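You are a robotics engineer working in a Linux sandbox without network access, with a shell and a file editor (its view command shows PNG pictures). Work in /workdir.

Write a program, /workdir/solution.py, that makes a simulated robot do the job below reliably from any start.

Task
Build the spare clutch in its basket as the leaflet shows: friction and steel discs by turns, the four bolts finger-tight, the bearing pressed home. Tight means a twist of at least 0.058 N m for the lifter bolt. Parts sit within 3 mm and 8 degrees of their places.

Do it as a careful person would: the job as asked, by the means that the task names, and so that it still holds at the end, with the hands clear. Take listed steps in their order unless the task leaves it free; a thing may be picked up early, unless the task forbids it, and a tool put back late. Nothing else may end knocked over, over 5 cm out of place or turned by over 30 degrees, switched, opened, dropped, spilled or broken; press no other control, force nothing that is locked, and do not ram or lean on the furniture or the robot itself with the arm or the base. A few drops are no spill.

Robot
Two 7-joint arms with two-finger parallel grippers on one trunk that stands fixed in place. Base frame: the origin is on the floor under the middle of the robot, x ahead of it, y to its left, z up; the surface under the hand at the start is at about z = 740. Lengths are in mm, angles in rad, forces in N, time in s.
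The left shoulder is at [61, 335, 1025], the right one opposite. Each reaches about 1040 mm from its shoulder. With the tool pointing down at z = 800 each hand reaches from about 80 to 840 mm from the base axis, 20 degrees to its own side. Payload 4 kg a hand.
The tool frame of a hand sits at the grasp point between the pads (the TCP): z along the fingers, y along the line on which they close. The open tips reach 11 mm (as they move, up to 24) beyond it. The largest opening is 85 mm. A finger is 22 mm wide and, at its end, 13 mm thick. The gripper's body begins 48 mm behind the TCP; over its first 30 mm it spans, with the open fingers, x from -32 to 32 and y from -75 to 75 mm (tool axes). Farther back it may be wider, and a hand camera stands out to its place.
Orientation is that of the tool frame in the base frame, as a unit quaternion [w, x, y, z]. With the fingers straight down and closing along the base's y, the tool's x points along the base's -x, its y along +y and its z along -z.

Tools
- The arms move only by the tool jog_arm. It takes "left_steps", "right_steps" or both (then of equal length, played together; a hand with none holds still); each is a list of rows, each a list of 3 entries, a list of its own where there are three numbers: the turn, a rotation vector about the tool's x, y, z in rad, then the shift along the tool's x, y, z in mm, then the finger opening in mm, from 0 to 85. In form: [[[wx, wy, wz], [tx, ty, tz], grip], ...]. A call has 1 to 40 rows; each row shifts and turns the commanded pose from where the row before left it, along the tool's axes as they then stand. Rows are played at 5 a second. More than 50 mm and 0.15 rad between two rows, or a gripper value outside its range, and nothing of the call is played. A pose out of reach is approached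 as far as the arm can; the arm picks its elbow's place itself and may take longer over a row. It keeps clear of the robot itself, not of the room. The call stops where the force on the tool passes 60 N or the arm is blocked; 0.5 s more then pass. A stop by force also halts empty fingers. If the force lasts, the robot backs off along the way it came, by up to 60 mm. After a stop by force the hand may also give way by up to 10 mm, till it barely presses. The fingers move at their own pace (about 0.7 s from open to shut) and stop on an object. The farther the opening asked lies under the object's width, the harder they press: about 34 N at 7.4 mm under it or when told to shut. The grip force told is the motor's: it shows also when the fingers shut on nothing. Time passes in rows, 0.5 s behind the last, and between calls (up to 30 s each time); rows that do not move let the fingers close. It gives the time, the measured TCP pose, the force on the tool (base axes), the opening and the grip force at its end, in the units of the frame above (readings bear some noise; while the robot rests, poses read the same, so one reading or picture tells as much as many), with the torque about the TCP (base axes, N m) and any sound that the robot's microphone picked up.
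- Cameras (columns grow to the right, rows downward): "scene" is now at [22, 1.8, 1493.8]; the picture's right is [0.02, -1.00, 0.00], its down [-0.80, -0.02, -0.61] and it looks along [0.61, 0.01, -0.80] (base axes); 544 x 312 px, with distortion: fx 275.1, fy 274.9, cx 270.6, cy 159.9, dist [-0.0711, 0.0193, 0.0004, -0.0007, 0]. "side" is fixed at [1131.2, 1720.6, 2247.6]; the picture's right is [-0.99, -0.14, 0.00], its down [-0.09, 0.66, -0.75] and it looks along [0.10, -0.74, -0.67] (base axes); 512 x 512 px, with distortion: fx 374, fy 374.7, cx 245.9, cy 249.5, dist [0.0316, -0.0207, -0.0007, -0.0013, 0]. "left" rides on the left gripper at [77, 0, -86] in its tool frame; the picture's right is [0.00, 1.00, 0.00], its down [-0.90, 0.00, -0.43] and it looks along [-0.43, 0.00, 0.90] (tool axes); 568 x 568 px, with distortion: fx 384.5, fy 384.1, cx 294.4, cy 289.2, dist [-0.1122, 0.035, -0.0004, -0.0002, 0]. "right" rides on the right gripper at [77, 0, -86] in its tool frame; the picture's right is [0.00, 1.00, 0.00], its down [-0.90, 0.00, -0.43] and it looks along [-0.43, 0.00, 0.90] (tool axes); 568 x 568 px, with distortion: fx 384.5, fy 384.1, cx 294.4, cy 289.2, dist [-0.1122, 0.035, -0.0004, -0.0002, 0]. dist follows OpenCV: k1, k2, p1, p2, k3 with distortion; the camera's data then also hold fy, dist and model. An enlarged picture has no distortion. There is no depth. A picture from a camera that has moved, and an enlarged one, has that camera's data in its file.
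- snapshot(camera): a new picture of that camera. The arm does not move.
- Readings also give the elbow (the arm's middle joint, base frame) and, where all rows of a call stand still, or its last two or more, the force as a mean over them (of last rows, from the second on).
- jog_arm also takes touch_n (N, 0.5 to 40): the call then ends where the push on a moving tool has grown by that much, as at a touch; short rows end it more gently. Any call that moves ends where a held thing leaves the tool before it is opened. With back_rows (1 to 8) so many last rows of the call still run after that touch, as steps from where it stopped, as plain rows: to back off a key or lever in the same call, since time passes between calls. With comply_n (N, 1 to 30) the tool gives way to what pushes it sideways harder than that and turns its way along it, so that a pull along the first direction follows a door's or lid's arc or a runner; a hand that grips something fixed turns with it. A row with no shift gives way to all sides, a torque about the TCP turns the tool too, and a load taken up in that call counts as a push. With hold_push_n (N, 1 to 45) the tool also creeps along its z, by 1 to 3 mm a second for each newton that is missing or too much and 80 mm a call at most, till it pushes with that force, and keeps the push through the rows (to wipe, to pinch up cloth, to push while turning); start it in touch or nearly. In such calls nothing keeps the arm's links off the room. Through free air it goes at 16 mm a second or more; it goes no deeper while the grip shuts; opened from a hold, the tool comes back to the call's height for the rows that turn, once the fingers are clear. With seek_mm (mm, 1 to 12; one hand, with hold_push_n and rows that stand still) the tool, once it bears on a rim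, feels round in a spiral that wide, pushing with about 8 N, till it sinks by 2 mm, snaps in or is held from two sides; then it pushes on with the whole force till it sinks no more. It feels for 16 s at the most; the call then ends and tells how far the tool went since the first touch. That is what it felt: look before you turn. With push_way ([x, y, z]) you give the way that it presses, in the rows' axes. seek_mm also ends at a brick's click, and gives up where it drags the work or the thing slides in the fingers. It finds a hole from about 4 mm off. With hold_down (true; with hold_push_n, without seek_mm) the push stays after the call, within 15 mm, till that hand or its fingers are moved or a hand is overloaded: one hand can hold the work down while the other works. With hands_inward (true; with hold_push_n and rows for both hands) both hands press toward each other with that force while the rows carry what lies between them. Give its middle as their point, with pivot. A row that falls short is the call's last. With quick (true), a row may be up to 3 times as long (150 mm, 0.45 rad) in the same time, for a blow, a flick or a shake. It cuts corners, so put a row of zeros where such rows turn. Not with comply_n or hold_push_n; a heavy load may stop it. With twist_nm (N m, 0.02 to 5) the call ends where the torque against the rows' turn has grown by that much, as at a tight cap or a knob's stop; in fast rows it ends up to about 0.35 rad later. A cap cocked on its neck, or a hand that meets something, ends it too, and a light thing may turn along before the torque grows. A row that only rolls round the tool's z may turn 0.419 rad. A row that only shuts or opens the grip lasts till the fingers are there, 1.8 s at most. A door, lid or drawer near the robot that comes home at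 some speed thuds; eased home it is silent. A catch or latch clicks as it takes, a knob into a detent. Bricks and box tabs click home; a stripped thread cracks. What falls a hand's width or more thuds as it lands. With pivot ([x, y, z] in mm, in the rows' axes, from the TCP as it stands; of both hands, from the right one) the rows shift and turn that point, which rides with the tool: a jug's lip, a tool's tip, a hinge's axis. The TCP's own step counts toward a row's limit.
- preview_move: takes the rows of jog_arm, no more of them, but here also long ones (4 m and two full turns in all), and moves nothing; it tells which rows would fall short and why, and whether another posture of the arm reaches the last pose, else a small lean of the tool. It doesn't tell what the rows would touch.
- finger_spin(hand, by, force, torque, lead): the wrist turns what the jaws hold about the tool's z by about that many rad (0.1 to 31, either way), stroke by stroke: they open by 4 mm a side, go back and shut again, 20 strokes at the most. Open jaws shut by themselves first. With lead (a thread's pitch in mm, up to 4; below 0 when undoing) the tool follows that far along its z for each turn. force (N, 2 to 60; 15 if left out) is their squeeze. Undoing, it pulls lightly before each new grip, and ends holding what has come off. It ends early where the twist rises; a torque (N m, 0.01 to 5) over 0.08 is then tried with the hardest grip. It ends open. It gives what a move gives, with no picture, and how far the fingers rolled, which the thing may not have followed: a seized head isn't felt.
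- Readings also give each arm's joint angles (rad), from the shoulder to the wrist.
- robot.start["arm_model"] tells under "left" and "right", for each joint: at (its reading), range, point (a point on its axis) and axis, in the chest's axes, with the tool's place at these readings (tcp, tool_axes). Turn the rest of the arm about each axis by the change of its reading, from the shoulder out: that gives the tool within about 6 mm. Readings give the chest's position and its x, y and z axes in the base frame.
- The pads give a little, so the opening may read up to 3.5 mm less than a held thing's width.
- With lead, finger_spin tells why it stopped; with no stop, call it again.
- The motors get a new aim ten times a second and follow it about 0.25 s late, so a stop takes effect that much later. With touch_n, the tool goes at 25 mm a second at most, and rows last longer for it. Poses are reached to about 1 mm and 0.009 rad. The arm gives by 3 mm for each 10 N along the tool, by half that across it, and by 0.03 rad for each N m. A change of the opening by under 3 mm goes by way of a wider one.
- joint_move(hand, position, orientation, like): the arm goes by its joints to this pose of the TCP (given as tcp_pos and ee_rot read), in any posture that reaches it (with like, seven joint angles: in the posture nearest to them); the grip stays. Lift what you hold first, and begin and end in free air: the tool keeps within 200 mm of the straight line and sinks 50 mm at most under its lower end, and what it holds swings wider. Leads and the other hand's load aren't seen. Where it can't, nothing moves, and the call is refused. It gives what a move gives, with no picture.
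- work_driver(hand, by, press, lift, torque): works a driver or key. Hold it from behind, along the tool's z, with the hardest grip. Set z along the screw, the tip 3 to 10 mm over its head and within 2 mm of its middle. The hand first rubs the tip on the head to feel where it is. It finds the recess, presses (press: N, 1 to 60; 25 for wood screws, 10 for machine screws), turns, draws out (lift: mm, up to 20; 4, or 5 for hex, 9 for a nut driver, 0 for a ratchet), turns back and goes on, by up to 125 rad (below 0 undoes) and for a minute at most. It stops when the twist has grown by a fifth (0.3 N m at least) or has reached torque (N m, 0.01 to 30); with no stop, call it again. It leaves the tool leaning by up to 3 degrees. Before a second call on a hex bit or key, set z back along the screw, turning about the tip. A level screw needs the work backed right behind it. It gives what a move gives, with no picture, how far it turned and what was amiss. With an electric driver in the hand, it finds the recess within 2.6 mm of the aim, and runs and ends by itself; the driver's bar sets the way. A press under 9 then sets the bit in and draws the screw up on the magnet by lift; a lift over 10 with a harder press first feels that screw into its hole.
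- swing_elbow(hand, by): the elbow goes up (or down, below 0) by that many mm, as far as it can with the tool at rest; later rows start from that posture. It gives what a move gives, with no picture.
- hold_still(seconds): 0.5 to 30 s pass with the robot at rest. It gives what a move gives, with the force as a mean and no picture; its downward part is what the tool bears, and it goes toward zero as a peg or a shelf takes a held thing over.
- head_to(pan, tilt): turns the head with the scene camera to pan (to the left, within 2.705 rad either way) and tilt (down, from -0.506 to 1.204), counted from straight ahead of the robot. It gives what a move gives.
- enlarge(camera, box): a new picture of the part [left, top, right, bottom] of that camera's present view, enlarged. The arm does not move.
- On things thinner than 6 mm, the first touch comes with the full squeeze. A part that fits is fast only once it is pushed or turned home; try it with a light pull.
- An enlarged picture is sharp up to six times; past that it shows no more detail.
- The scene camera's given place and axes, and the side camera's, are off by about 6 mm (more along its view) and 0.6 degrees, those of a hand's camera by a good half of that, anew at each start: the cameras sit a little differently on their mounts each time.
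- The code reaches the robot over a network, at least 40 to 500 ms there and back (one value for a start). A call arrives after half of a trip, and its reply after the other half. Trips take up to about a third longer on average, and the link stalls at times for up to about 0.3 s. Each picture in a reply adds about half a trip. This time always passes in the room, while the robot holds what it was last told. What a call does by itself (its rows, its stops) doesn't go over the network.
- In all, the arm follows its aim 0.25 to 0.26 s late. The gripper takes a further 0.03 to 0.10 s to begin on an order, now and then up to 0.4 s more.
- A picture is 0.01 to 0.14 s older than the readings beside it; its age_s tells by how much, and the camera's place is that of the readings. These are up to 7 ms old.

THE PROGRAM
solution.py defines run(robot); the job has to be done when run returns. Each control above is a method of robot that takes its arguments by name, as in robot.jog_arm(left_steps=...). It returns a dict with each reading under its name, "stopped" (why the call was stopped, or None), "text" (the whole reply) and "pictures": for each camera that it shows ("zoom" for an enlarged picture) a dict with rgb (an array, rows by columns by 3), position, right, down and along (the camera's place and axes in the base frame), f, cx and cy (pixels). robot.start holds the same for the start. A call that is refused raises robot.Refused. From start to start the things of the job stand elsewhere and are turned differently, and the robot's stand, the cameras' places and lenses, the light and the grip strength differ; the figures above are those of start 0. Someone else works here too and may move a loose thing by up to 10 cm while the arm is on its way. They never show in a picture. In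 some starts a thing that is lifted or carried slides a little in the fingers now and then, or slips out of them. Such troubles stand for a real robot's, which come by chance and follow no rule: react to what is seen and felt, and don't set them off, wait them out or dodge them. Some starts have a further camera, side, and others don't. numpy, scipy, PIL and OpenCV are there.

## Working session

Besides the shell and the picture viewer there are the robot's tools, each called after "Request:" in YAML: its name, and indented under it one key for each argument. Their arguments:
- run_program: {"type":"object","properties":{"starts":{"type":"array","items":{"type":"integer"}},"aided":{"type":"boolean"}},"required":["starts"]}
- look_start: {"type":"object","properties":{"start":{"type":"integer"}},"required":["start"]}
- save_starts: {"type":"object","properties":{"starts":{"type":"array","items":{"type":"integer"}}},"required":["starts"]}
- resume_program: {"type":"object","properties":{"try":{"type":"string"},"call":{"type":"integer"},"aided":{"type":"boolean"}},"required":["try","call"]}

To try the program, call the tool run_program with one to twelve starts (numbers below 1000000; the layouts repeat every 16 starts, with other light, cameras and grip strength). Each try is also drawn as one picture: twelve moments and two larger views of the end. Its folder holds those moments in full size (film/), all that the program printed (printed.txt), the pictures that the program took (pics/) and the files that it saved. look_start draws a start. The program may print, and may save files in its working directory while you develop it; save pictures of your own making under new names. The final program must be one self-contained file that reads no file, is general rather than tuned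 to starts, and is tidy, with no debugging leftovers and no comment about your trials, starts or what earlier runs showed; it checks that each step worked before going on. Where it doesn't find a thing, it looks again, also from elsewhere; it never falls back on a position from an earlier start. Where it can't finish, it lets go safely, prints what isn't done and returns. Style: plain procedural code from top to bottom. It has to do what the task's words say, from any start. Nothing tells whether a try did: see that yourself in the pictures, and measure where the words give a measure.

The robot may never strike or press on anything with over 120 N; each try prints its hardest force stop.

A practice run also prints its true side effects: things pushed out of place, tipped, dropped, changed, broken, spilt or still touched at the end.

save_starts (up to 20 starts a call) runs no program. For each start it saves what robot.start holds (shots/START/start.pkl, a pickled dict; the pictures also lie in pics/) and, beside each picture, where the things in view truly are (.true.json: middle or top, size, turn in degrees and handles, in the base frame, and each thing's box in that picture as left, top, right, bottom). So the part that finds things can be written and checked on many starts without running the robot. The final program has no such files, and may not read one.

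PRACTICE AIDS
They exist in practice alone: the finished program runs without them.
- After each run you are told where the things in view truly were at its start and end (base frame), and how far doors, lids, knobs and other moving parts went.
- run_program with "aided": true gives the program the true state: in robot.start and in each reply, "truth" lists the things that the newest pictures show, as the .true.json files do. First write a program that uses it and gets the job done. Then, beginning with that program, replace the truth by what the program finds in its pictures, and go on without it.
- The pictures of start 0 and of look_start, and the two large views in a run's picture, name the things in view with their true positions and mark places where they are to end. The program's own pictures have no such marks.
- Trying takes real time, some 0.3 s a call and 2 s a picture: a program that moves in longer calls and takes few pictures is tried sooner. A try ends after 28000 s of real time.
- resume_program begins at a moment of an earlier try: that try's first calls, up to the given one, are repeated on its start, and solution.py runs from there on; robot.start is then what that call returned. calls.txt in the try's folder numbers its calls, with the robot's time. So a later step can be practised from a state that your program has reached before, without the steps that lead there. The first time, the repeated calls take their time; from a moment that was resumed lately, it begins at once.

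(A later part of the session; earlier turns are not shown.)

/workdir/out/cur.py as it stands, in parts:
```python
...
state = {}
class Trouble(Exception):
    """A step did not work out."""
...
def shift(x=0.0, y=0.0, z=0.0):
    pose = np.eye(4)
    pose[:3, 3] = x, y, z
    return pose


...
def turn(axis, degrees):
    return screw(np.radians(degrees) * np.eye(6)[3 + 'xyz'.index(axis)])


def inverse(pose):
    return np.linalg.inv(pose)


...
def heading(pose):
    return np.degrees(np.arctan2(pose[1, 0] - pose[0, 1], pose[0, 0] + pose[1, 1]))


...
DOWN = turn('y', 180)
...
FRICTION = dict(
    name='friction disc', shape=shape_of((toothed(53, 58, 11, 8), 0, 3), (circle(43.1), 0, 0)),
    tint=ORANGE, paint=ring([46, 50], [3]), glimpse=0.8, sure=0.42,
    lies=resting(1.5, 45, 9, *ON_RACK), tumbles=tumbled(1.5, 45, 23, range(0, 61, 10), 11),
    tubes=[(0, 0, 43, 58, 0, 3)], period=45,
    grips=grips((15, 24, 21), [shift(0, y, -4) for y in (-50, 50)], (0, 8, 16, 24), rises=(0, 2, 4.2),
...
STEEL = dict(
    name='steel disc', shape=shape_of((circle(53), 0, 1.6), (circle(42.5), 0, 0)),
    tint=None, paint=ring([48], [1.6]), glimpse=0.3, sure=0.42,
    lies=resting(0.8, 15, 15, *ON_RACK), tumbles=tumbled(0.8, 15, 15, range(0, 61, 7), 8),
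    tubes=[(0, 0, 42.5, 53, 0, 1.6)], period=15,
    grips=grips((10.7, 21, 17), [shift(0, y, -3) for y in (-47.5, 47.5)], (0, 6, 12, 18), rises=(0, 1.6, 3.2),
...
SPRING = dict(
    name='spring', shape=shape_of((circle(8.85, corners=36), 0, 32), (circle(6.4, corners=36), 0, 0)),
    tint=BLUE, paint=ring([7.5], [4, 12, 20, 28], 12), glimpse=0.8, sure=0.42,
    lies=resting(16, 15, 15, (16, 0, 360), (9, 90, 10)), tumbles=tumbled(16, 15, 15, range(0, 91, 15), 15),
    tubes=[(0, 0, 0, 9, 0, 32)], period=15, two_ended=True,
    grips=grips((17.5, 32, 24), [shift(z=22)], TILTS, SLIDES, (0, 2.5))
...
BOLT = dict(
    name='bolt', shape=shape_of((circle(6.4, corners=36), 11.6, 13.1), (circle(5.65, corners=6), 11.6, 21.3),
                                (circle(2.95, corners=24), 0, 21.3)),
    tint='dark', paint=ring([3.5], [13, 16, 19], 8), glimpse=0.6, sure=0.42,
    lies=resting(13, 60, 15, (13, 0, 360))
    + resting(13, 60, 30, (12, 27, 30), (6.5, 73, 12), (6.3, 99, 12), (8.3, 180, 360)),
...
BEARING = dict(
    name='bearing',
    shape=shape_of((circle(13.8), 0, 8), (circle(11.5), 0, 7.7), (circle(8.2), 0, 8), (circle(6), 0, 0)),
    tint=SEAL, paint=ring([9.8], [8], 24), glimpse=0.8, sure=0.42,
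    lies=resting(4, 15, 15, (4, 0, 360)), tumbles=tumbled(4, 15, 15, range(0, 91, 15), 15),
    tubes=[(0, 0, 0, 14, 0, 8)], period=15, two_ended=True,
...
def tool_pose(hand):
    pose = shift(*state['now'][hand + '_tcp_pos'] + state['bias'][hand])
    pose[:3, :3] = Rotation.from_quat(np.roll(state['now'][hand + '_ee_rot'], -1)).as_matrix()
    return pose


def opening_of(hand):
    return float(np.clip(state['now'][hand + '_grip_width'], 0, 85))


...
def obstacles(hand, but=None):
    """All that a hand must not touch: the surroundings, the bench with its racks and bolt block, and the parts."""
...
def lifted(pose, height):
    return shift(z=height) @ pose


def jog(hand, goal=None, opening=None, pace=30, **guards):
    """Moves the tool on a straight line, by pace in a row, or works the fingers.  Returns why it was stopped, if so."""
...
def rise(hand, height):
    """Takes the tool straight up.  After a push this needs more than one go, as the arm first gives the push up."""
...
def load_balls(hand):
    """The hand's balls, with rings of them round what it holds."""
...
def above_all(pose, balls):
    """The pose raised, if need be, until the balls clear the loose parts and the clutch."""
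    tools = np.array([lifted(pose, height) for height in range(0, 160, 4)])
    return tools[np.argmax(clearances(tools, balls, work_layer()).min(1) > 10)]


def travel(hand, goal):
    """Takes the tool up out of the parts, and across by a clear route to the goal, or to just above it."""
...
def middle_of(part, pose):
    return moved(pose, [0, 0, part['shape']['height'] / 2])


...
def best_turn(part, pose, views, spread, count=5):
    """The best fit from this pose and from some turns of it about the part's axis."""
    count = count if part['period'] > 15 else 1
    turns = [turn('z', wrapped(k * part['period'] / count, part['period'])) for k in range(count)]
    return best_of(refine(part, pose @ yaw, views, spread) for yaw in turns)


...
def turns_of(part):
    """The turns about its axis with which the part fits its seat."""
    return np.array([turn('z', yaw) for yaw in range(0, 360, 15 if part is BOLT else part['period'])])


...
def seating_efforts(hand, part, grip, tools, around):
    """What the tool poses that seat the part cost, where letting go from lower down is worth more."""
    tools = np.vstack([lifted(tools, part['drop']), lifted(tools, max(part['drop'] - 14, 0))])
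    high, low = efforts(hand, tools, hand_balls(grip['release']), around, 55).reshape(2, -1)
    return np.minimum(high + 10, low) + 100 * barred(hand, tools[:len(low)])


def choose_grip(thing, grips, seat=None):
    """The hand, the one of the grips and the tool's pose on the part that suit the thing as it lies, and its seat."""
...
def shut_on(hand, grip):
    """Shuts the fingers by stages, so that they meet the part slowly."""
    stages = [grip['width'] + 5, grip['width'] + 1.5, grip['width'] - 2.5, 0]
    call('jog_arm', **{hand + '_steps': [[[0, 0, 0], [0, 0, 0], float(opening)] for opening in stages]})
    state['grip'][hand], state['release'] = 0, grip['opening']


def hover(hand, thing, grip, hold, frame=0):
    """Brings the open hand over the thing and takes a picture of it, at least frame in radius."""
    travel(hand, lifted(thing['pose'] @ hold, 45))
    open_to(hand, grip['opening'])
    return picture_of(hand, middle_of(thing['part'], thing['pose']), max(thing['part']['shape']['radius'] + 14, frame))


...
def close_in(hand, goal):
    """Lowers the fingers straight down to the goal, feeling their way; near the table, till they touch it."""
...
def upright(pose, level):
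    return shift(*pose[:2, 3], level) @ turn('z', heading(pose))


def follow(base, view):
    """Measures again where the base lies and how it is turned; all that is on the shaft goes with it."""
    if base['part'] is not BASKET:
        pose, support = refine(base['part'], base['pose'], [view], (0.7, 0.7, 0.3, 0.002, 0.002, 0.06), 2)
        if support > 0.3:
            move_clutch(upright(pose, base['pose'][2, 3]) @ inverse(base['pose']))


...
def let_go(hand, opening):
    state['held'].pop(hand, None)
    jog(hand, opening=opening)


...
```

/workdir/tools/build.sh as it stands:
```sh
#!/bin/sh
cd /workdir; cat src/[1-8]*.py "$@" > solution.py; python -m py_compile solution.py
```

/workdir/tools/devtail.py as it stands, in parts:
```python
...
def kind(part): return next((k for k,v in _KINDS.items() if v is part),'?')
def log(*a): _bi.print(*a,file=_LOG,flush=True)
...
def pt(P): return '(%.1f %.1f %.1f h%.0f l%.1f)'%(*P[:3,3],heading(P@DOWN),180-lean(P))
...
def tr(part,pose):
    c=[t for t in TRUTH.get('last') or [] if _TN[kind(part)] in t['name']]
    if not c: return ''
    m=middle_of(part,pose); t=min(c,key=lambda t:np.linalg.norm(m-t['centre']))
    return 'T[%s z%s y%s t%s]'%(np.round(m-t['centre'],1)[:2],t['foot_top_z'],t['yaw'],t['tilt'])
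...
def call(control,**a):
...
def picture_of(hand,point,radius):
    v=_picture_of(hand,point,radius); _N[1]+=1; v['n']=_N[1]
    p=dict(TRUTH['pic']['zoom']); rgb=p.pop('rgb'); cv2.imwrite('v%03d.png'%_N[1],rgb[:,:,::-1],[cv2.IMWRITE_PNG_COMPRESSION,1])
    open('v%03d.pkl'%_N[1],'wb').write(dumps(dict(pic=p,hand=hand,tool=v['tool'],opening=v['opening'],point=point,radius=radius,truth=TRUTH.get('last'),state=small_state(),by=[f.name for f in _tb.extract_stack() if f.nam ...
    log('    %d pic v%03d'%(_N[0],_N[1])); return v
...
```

```bash
cd /workdir && for r in runs/022_*; do echo $r; awk '/^== call.*tighten/{printf "\n   "} /finger_spin r|finger_spin l/{s=$0; t="-"; if (s~/twist at the wrist/) t="TW"; else if (match(s,/at about [0-9.]+/)) t="S" substr(s,RSTART+9,RLENGTH-9); else if (s~/STOP/) t="?" substr(s,index(s,"STOP"),60); match(s,/rolled [0-9.]+\/[0-9]+/); printf "%s:%s ", substr(s,RSTART+7,RLENGTH-7), t} /^== call.*(true_up|press_home)/{printf "\n   %s ", $6}' $r/log.txt | tr '\n' '|' | sed 's/   */ /g'; echo; done; grep -h -A30 "^== call.*press_home" runs/022_start5[23]/log.txt | grep -v "pic v\|likeness" | sed 's/^ *//' | cut -c1-200 | head -50
```

```text
runs/022_start52
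| 17.628/7:- 15.708/6:- 1.658/3:TW | 14.661/6:- 12.689/7:S0.10 | 15.01/6:- 15.708/6:- 4.712/4:TW | 14.835/6:- 15.708/6:- 4.259/4:TW | 0.489/2:TW | 0.489/2:TW | 0.035/2:TW | 0.209/2:TW | true_up | press_home 
runs/022_start53
| 15.882/6:- 11.572/7:- 0.489/2:TW | 14.312/6:- 15.708/6:- 4.608/5:TW | 16.406/6:- 15.708/6:- 4.276/4:TW | 15.359/6:- 15.708/6:- 5.725/7:TW | 0.192/2:TW | 1.274/3:TW | 0.035/2:TW | 0.035/2:TW | 0.035/2:TW | 0.035/2:TW | 0.035/2:TW | 0.035/2:TW | true_up | press_home 
runs/022_start54

runs/022_start55
| 17.453/6:- 15.708/6:- 2.967/4:TW | 16.057/6:- 13.666/8:- 0.017/2:TW | 17.279/7:- 15.708/6:- 4.259/4:TW | 15.708/6:- 15.708/6:- 5.166/4:TW | 0.035/2:TW | 0.192/2:TW | 0.035/2:TW | 0.297/2:TW | true_up | press_home 
runs/022_start56
| 17.453/6:- 15.708/6:- 2.217/3:TW | 17.628/7:- 15.708/6:- 2.251/3:TW | 14.486/6:- 15.708/6:- 6.51/5:TW | 15.359/6:- 13.142/7:S0.11 | 0.035/2:TW | 0.82/2:TW | 0.314/2:TW | 0.489/2:TW | 0.035/2:TW | 0.314/2:TW | 0.035/2:TW | 0.035/2:TW | true_up | press_home 
runs/022_start57
| 14.835/6:- 15.708/6:- 3.264/4:S0.08 | 15.359/6:- 12.689/7:S0.12 | 14.661/6:- 15.708/6:- 5.061/4:S0.11 | 17.104/6:- 15.708/6:- 2.443/3:S0.11 | 0.559/2:TW | 0.838/2:TW | 0.314/2:TW | 0.297/2:TW | 0.035/2:TW | 0.035/2:TW | 0.297/2:TW | 0.035/2:TW | true_up | press_home 
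runs/022_start58
| 17.279/6:- 15.708/6:- 2.653/3:TW | 16.755/6:- 15.708/6:- 3.368/4:TW | 14.661/6:- 15.708/6:- 5.585/5:S0.12 | 14.312/6:- 14.486/8:S0.10 | 0.035/2:TW | 0.82/2:TW | 0.209/2:TW | 0.489/2:TW | 0.035/2:TW | 0.192/2:TW | 0.297/2:TW | 0.035/2:TW | true_up | press_home 
runs/022_start59
| 15.708/6:- 15.708/6:- 3.386/5:TW | 15.708/6:- 15.708/6:- 3.979/5:S0.12 | 14.137/6:- 15.708/6:- 6.964/5:TW | 15.359/6:- 14.731/7:TW | 0.035/2:TW | 0.489/2:TW | 0.489/2:TW | 0.646/2:TW | 0.035/2:TW | 0.209/2:TW | 0.035/2:TW | 0.035/2:TW | true_up | press_home 
runs/022_start60
| 16.406/6:- 15.708/6:- 3.368/4:TW | 16.057/6:- 15.708/6:- 3.264/4:S0.10 | 15.359/6:- 15.708/6:- 5.166/4:TW | 14.835/6:- 13.579/7:S0.10 | 0.035/2:TW | 1.169/3:TW | 0.035/2:TW | 0.838/2:TW | 0.035/2:TW | 0.035/2:TW | 0.297/2:TW | 0.035/2:TW | true_up | press_home 
runs/022_start61
| 17.453/7:- 10.001/7:S0.11 | 17.628/7:- 15.708/6:- 1.536/4:TW | 16.93/6:- 15.882/6:- 3.386/4:TW | 15.533/6:- 15.533/6:- 4.957/5:TW | 0.541/2:TW | 1.239/3:TW | 0.297/2:TW | 0.035/2:TW | 0.035/2:TW | 0.017/2:TW | 0.035/2:TW | 0.297/2:TW | true_up | press_home 
runs/022_start62

runs/022_start63
| 17.279/6:- 15.533/6:- 3.368/4:TW | 15.533/6:- 15.708/6:- 3.7/5:TW | 14.486/6:- 15.708/6:- 6.51/5:TW | 14.486/6:- 15.045/7:TW | 0.017/2:TW | 0.716/2:TW | 0.192/2:TW | 0.506/2:TW | 0.017/2:TW | 0.314/2:TW | 0.035/2:TW | 0.209/2:TW | true_up | press_home 
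== call 561 t1898 cpu162 press_home 
choose_grip -> right w0 c0.0 (535.3 19.9 850.6 h-0 l0.0)
562 1901 jm r (535.4 19.9 895.2 h-1 l0.2) w33.6/0 F[0 0 1] e[ 0.1  0.  -0.4]   
563 1902 jog r (535.4 19.9 895.1 h-1 l0.3) w0.0/21 F[ 1 -1  0]   
refine -> LIFTER (535.4 19.5 815.9 h-0.4 l0.0) from (535.3 19.9 816.0 h-0.4 l0.0) 0.59 T[[ 1.4 -0.5] z[815.0, 824.0] y-90.0 t0]
565 1904 jm r (535.4 19.9 895.1 h-1 l0.3) w0.0/21 F[1 0 0] e[-0.   0.4 -0.5]   
566 1907 jog r (535.9 19.6 857.6 h-1 l0.3) w0.0/20 F[-1  0 -1]   
567 1908 jog r (536.6 19.9 853.6 h-1 l0.3) w0.0/21 F[0 0 0]   
568 1909 jm r (535.5 19.2 853.5 h-1 l0.3) w0.0/21 F[1 1 0] e[ 0.1 -0.3 -0.1]   
569 1912 jog r (535.9 19.9 850.3 h-1 l0.2) w0.0/16 F[-8 -8 30]  HEARD snap 
EXTRA {'left_mean force': [0.11, 0.15, -0.2], 'right_mean force': [-5.29, -5.27, 23.9], "right joints allow a turn about the tool's z of": [6.283, -1.047], 'heard': 'snap'} None
570 1914 jog r (536.4 20.8 860.1 h-1 l0.2) w0.0/21 F[0 1 0]   
571 1915 jog r (535.4 19.2 880.5 h-1 l0.2) w0.0/21 F[ 0 -1  0]   
572 1917 jog r (535.3 19.3 880.1 h-0 l0.2) w50.5/0 F[0 0 0]   
573 1918 jm r (557.1 19.7 919.1 h-0 l10.2) w50.5/0 F[1 1 0] e[ 0.4  0.2 -0.6]   
refine -> LIFTER (535.4 20.1 815.9 h-0.4 l0.0) from (535.4 19.5 816.0 h-0.4 l0.0) 0.61 T[[0.4 0.1] z[815.0, 824.0] y-90.0 t0]
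best_turn -> BEARING (535.5 20.1 818.4 h-0.4 l0.5) 0.74 
seated -> BEARING (535.5 20.1 818.4 h-0.4 l0.5) seat (535.4 20.1 819.0 h-0.4 l0.0) in=True 
PRINT The clutch is built.
575 1922 jm r (329.4 -300.4 971.1 h-30 l0.2) w50.5/0 F[1 0 0] e[-0.6 -0.4 -0.1]   
END 1922.3 None cpu 163.169185365
--
== call 540 t1720 cpu128 press_home 
choose_grip -> right w0 c0.0 (534.2 70.9 850.1 h-2 l0.0)
541 1721 jm r (534.4 70.9 895.4 h-2 l0.3) w34.1/0 F[0 0 0] e[ 0.2 -0.1  0.2]   
542 1722 jog r (534.5 70.9 895.3 h-2 l0.3) w0.0/33 F[-1  0  0]   
refine -> LIFTER (534.1 70.7 815.4 h-1.5 l0.0) from (534.2 70.9 815.5 h-1.5 l0.0) 0.59 T[[-0.9 -0.3] z[815.0, 824.0] y179.0 t0]
544 1723 jm r (534.5 70.9 895.3 h-2 l0.3) w0.0/33 F[0 0 1] e[0.4 0.2 0.1]   
545 1726 jog r (533.1 70.7 858.8 h-2 l0.3) w0.0/33 F[0 0 0]   
546 1727 jog r (534.2 70.6 854.1 h-2 l0.3) w0.0/33 F[-1  0  0]   
547 1730 jog r (534.7 71.1 849.5 h-2 l0.4) w0.0/31 F[-8 -7 31]  HEARD snap 
EXTRA {'left_mean force': [0.13, -0.12, -0.22], 'right_mean force': [-6.56, -5.28, 23.3], "right joints allow a turn about the tool's z of": [5.934, -1.047], 'heard': 'snap'} None
548 1731 jog r (535.4 71.5 857.9 h-2 l0.3) w0.0/34 F[ 0  0 -1]   
549 1732 jog r (533.6 69.7 880.0 h-2 l0.4) w0.0/33 F[0 0 0]   
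550 1733 jog r (533.5 70.4 880.3 h-2 l0.4) w49.3/0 F[0 0 0]   
551 1734 jm r (555.5 70.2 919.4 h0 l10.0) w49.3/0 F[ 0 -1  0] e[ 0.2 -0.5  0.2]   
refine -> LIFTER (533.8 71.3 815.4 h-1.5 l0.0) from (534.1 70.7 815.5 h-1.5 l0.0) 0.63 T[[-1.2  0.3] z[815.0, 824.0] y179.0 t0]
best_turn -> BEARING (534.0 71.4 817.7 h-1.6 l0.3) 0.74 
seated -> BEARING (534.0 71.4 817.7 h-1.6 l0.3) seat (533.8 71.3 818.5 h-1.5 l0.0) in=True 
PRINT The clutch is built.
553 1738 jm r (330.2 -299.9 971.7 h-30 l0.0) w49.3/0 F[0 0 0] e[0.2 0.1 0.9]   
END 1737.8 None cpu 128.699334994
```

```bash
cd /workdir && cat > tools/bolttail.py <<'EOF'

# ================= bolt harness, development only
_RNG=[]; _DROP=[0]
def _rng():
    if not _RNG:
        seed=int(abs(state['robot'].start['left_tcp_pos'][0]*1000+state['robot'].start['right_tcp_pos'][1]*10)); _RNG.extend([np.random.default_rng(seed),seed%3==0]); log('SUBSET',_RNG[1])
    return _RNG[0]
_install=install
def install(part,base,offset):
    if part is FRICTION or part is STEEL: return None
    _DROP[0]=_rng().random()<dict(BOLT=0.3 if _RNG[1] else 1,SPRING=0.25,BEARING=0.5).get(kind(part),0); t0=state['now']['time_s']
    try: r=_install(part,base,offset)
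    except Trouble as e:
        log('RESULT',kind(part),'FAILED',e); raise
    log('RESULT',kind(part),'ok %.0f s'%(state['now']['time_s']-t0)); return r
_set_down=set_down
def set_down(hand,base,offset):
    if not _DROP[0]: return _set_down(hand,base,offset)
    _DROP[0]=0; R=_RNG[0]; held=state['held'][hand]; part=held['part']; offsets=offset@turns_of(part)
    tools=base['pose']@offsets@inverse(held['in hand']); goal=tools[seating_efforts(hand,part,held['grip'],tools,obstacles(hand)).argmin()]
    top=above_all(goal,load_balls(hand)); here=state['aim'][hand]; way=here[:3,3]-top[:3,3]; way[2]=0; u=R.random(); L=np.linalg.norm(way)
    if u<0.4 or L<130: mode='pick'; rise(hand,R.uniform(25,65))
    else: mode='mid'; travel(hand,shift(*way/L*R.uniform(105,L))@top)
    jog(hand,opening=opening_of(hand)+10); jog(hand,opening=0)
    log('DROP',kind(part),mode,pt(tool_pose(hand))); raise Trouble('dropped by the harness')
_tighten,_true_up,_press_home=tighten,true_up,press_home
def tighten(*a): return _tighten(*a) if _RNG[1] else 0
def true_up(*a): return _true_up(*a) if _RNG[1] else 0
def _mz(hand):
    return np.mean([call('hold_still',seconds=0.5)[hand+'_moment'][2] for _ in range(7)])
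def press_home(bearing,lifter):
    if not _RNG[1]: return
    _press_home(bearing,lifter)
    for k,bolt in enumerate([t for t in state['built'] if t['part'] is BOLT][:3]):
        hand,grip,hold=choose_grip(bolt,BOLT['grips'][:1]); v=hover(hand,bolt,grip,hold,55); follow(lifter,v)
        pose,_=best_turn(BOLT,bolt['pose'],[v],(0.5,0.5,0.5,0.01,0.01,0.2)); bolt['pose']=upright(pose,bolt['pose'][2,3])
        hand,grip,hold=choose_grip(bolt,BOLT['grips'][:1]); travel(hand,lifted(bolt['pose']@hold,30)); close_in(hand,bolt['pose']@hold)
        out=['zero %.3f'%_mz(hand),tr(BOLT,bolt['pose'])]; shut_on(hand,grip); way=1 if k==0 else -1
        for step in range(7):
            out.append('%.1f:%.3f'%(heading(tool_pose(hand)@DOWN),_mz(hand)))
            jog(hand,state['aim'][hand]@turn('z',way*2.5))
        let_go(hand,20); rise(hand,50); picture_of(hand,middle_of(BOLT,bolt['pose']),55)
        log('TWIST','tighter' if way>0 else 'looser',*out,tr(BOLT,bolt['pose']))
EOF
tools/build.sh && OMP_NUM_THREADS=1 python -u tools/fake.py 8 | tail -8 && tools/build.sh tools/devtail.py tools/bolttail.py
```

```text
===== 8 17 things
   clutch centre [720. -85.] right w26 cost 5.8 part lean 0 tilt 12 tau 12
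   lifter plate [ 922. -230.] right w71 cost 17.0 part lean 0 tilt 36 tau 36
   put aside lifter plate [ 715. -140.] lean 0
   bearing [ 767. -265.] right w27 cost 14.6 part lean 0 tilt 36 tau 36
      set with (626.8 70.0 848.8 h0.0 l36.0) z [ 0.6  0.  -0.8] q [0.8 0.8 0.  1.4 0.9 0.6 1.7] cpu 154
The clutch is built.
calls 440 cpu 155
```

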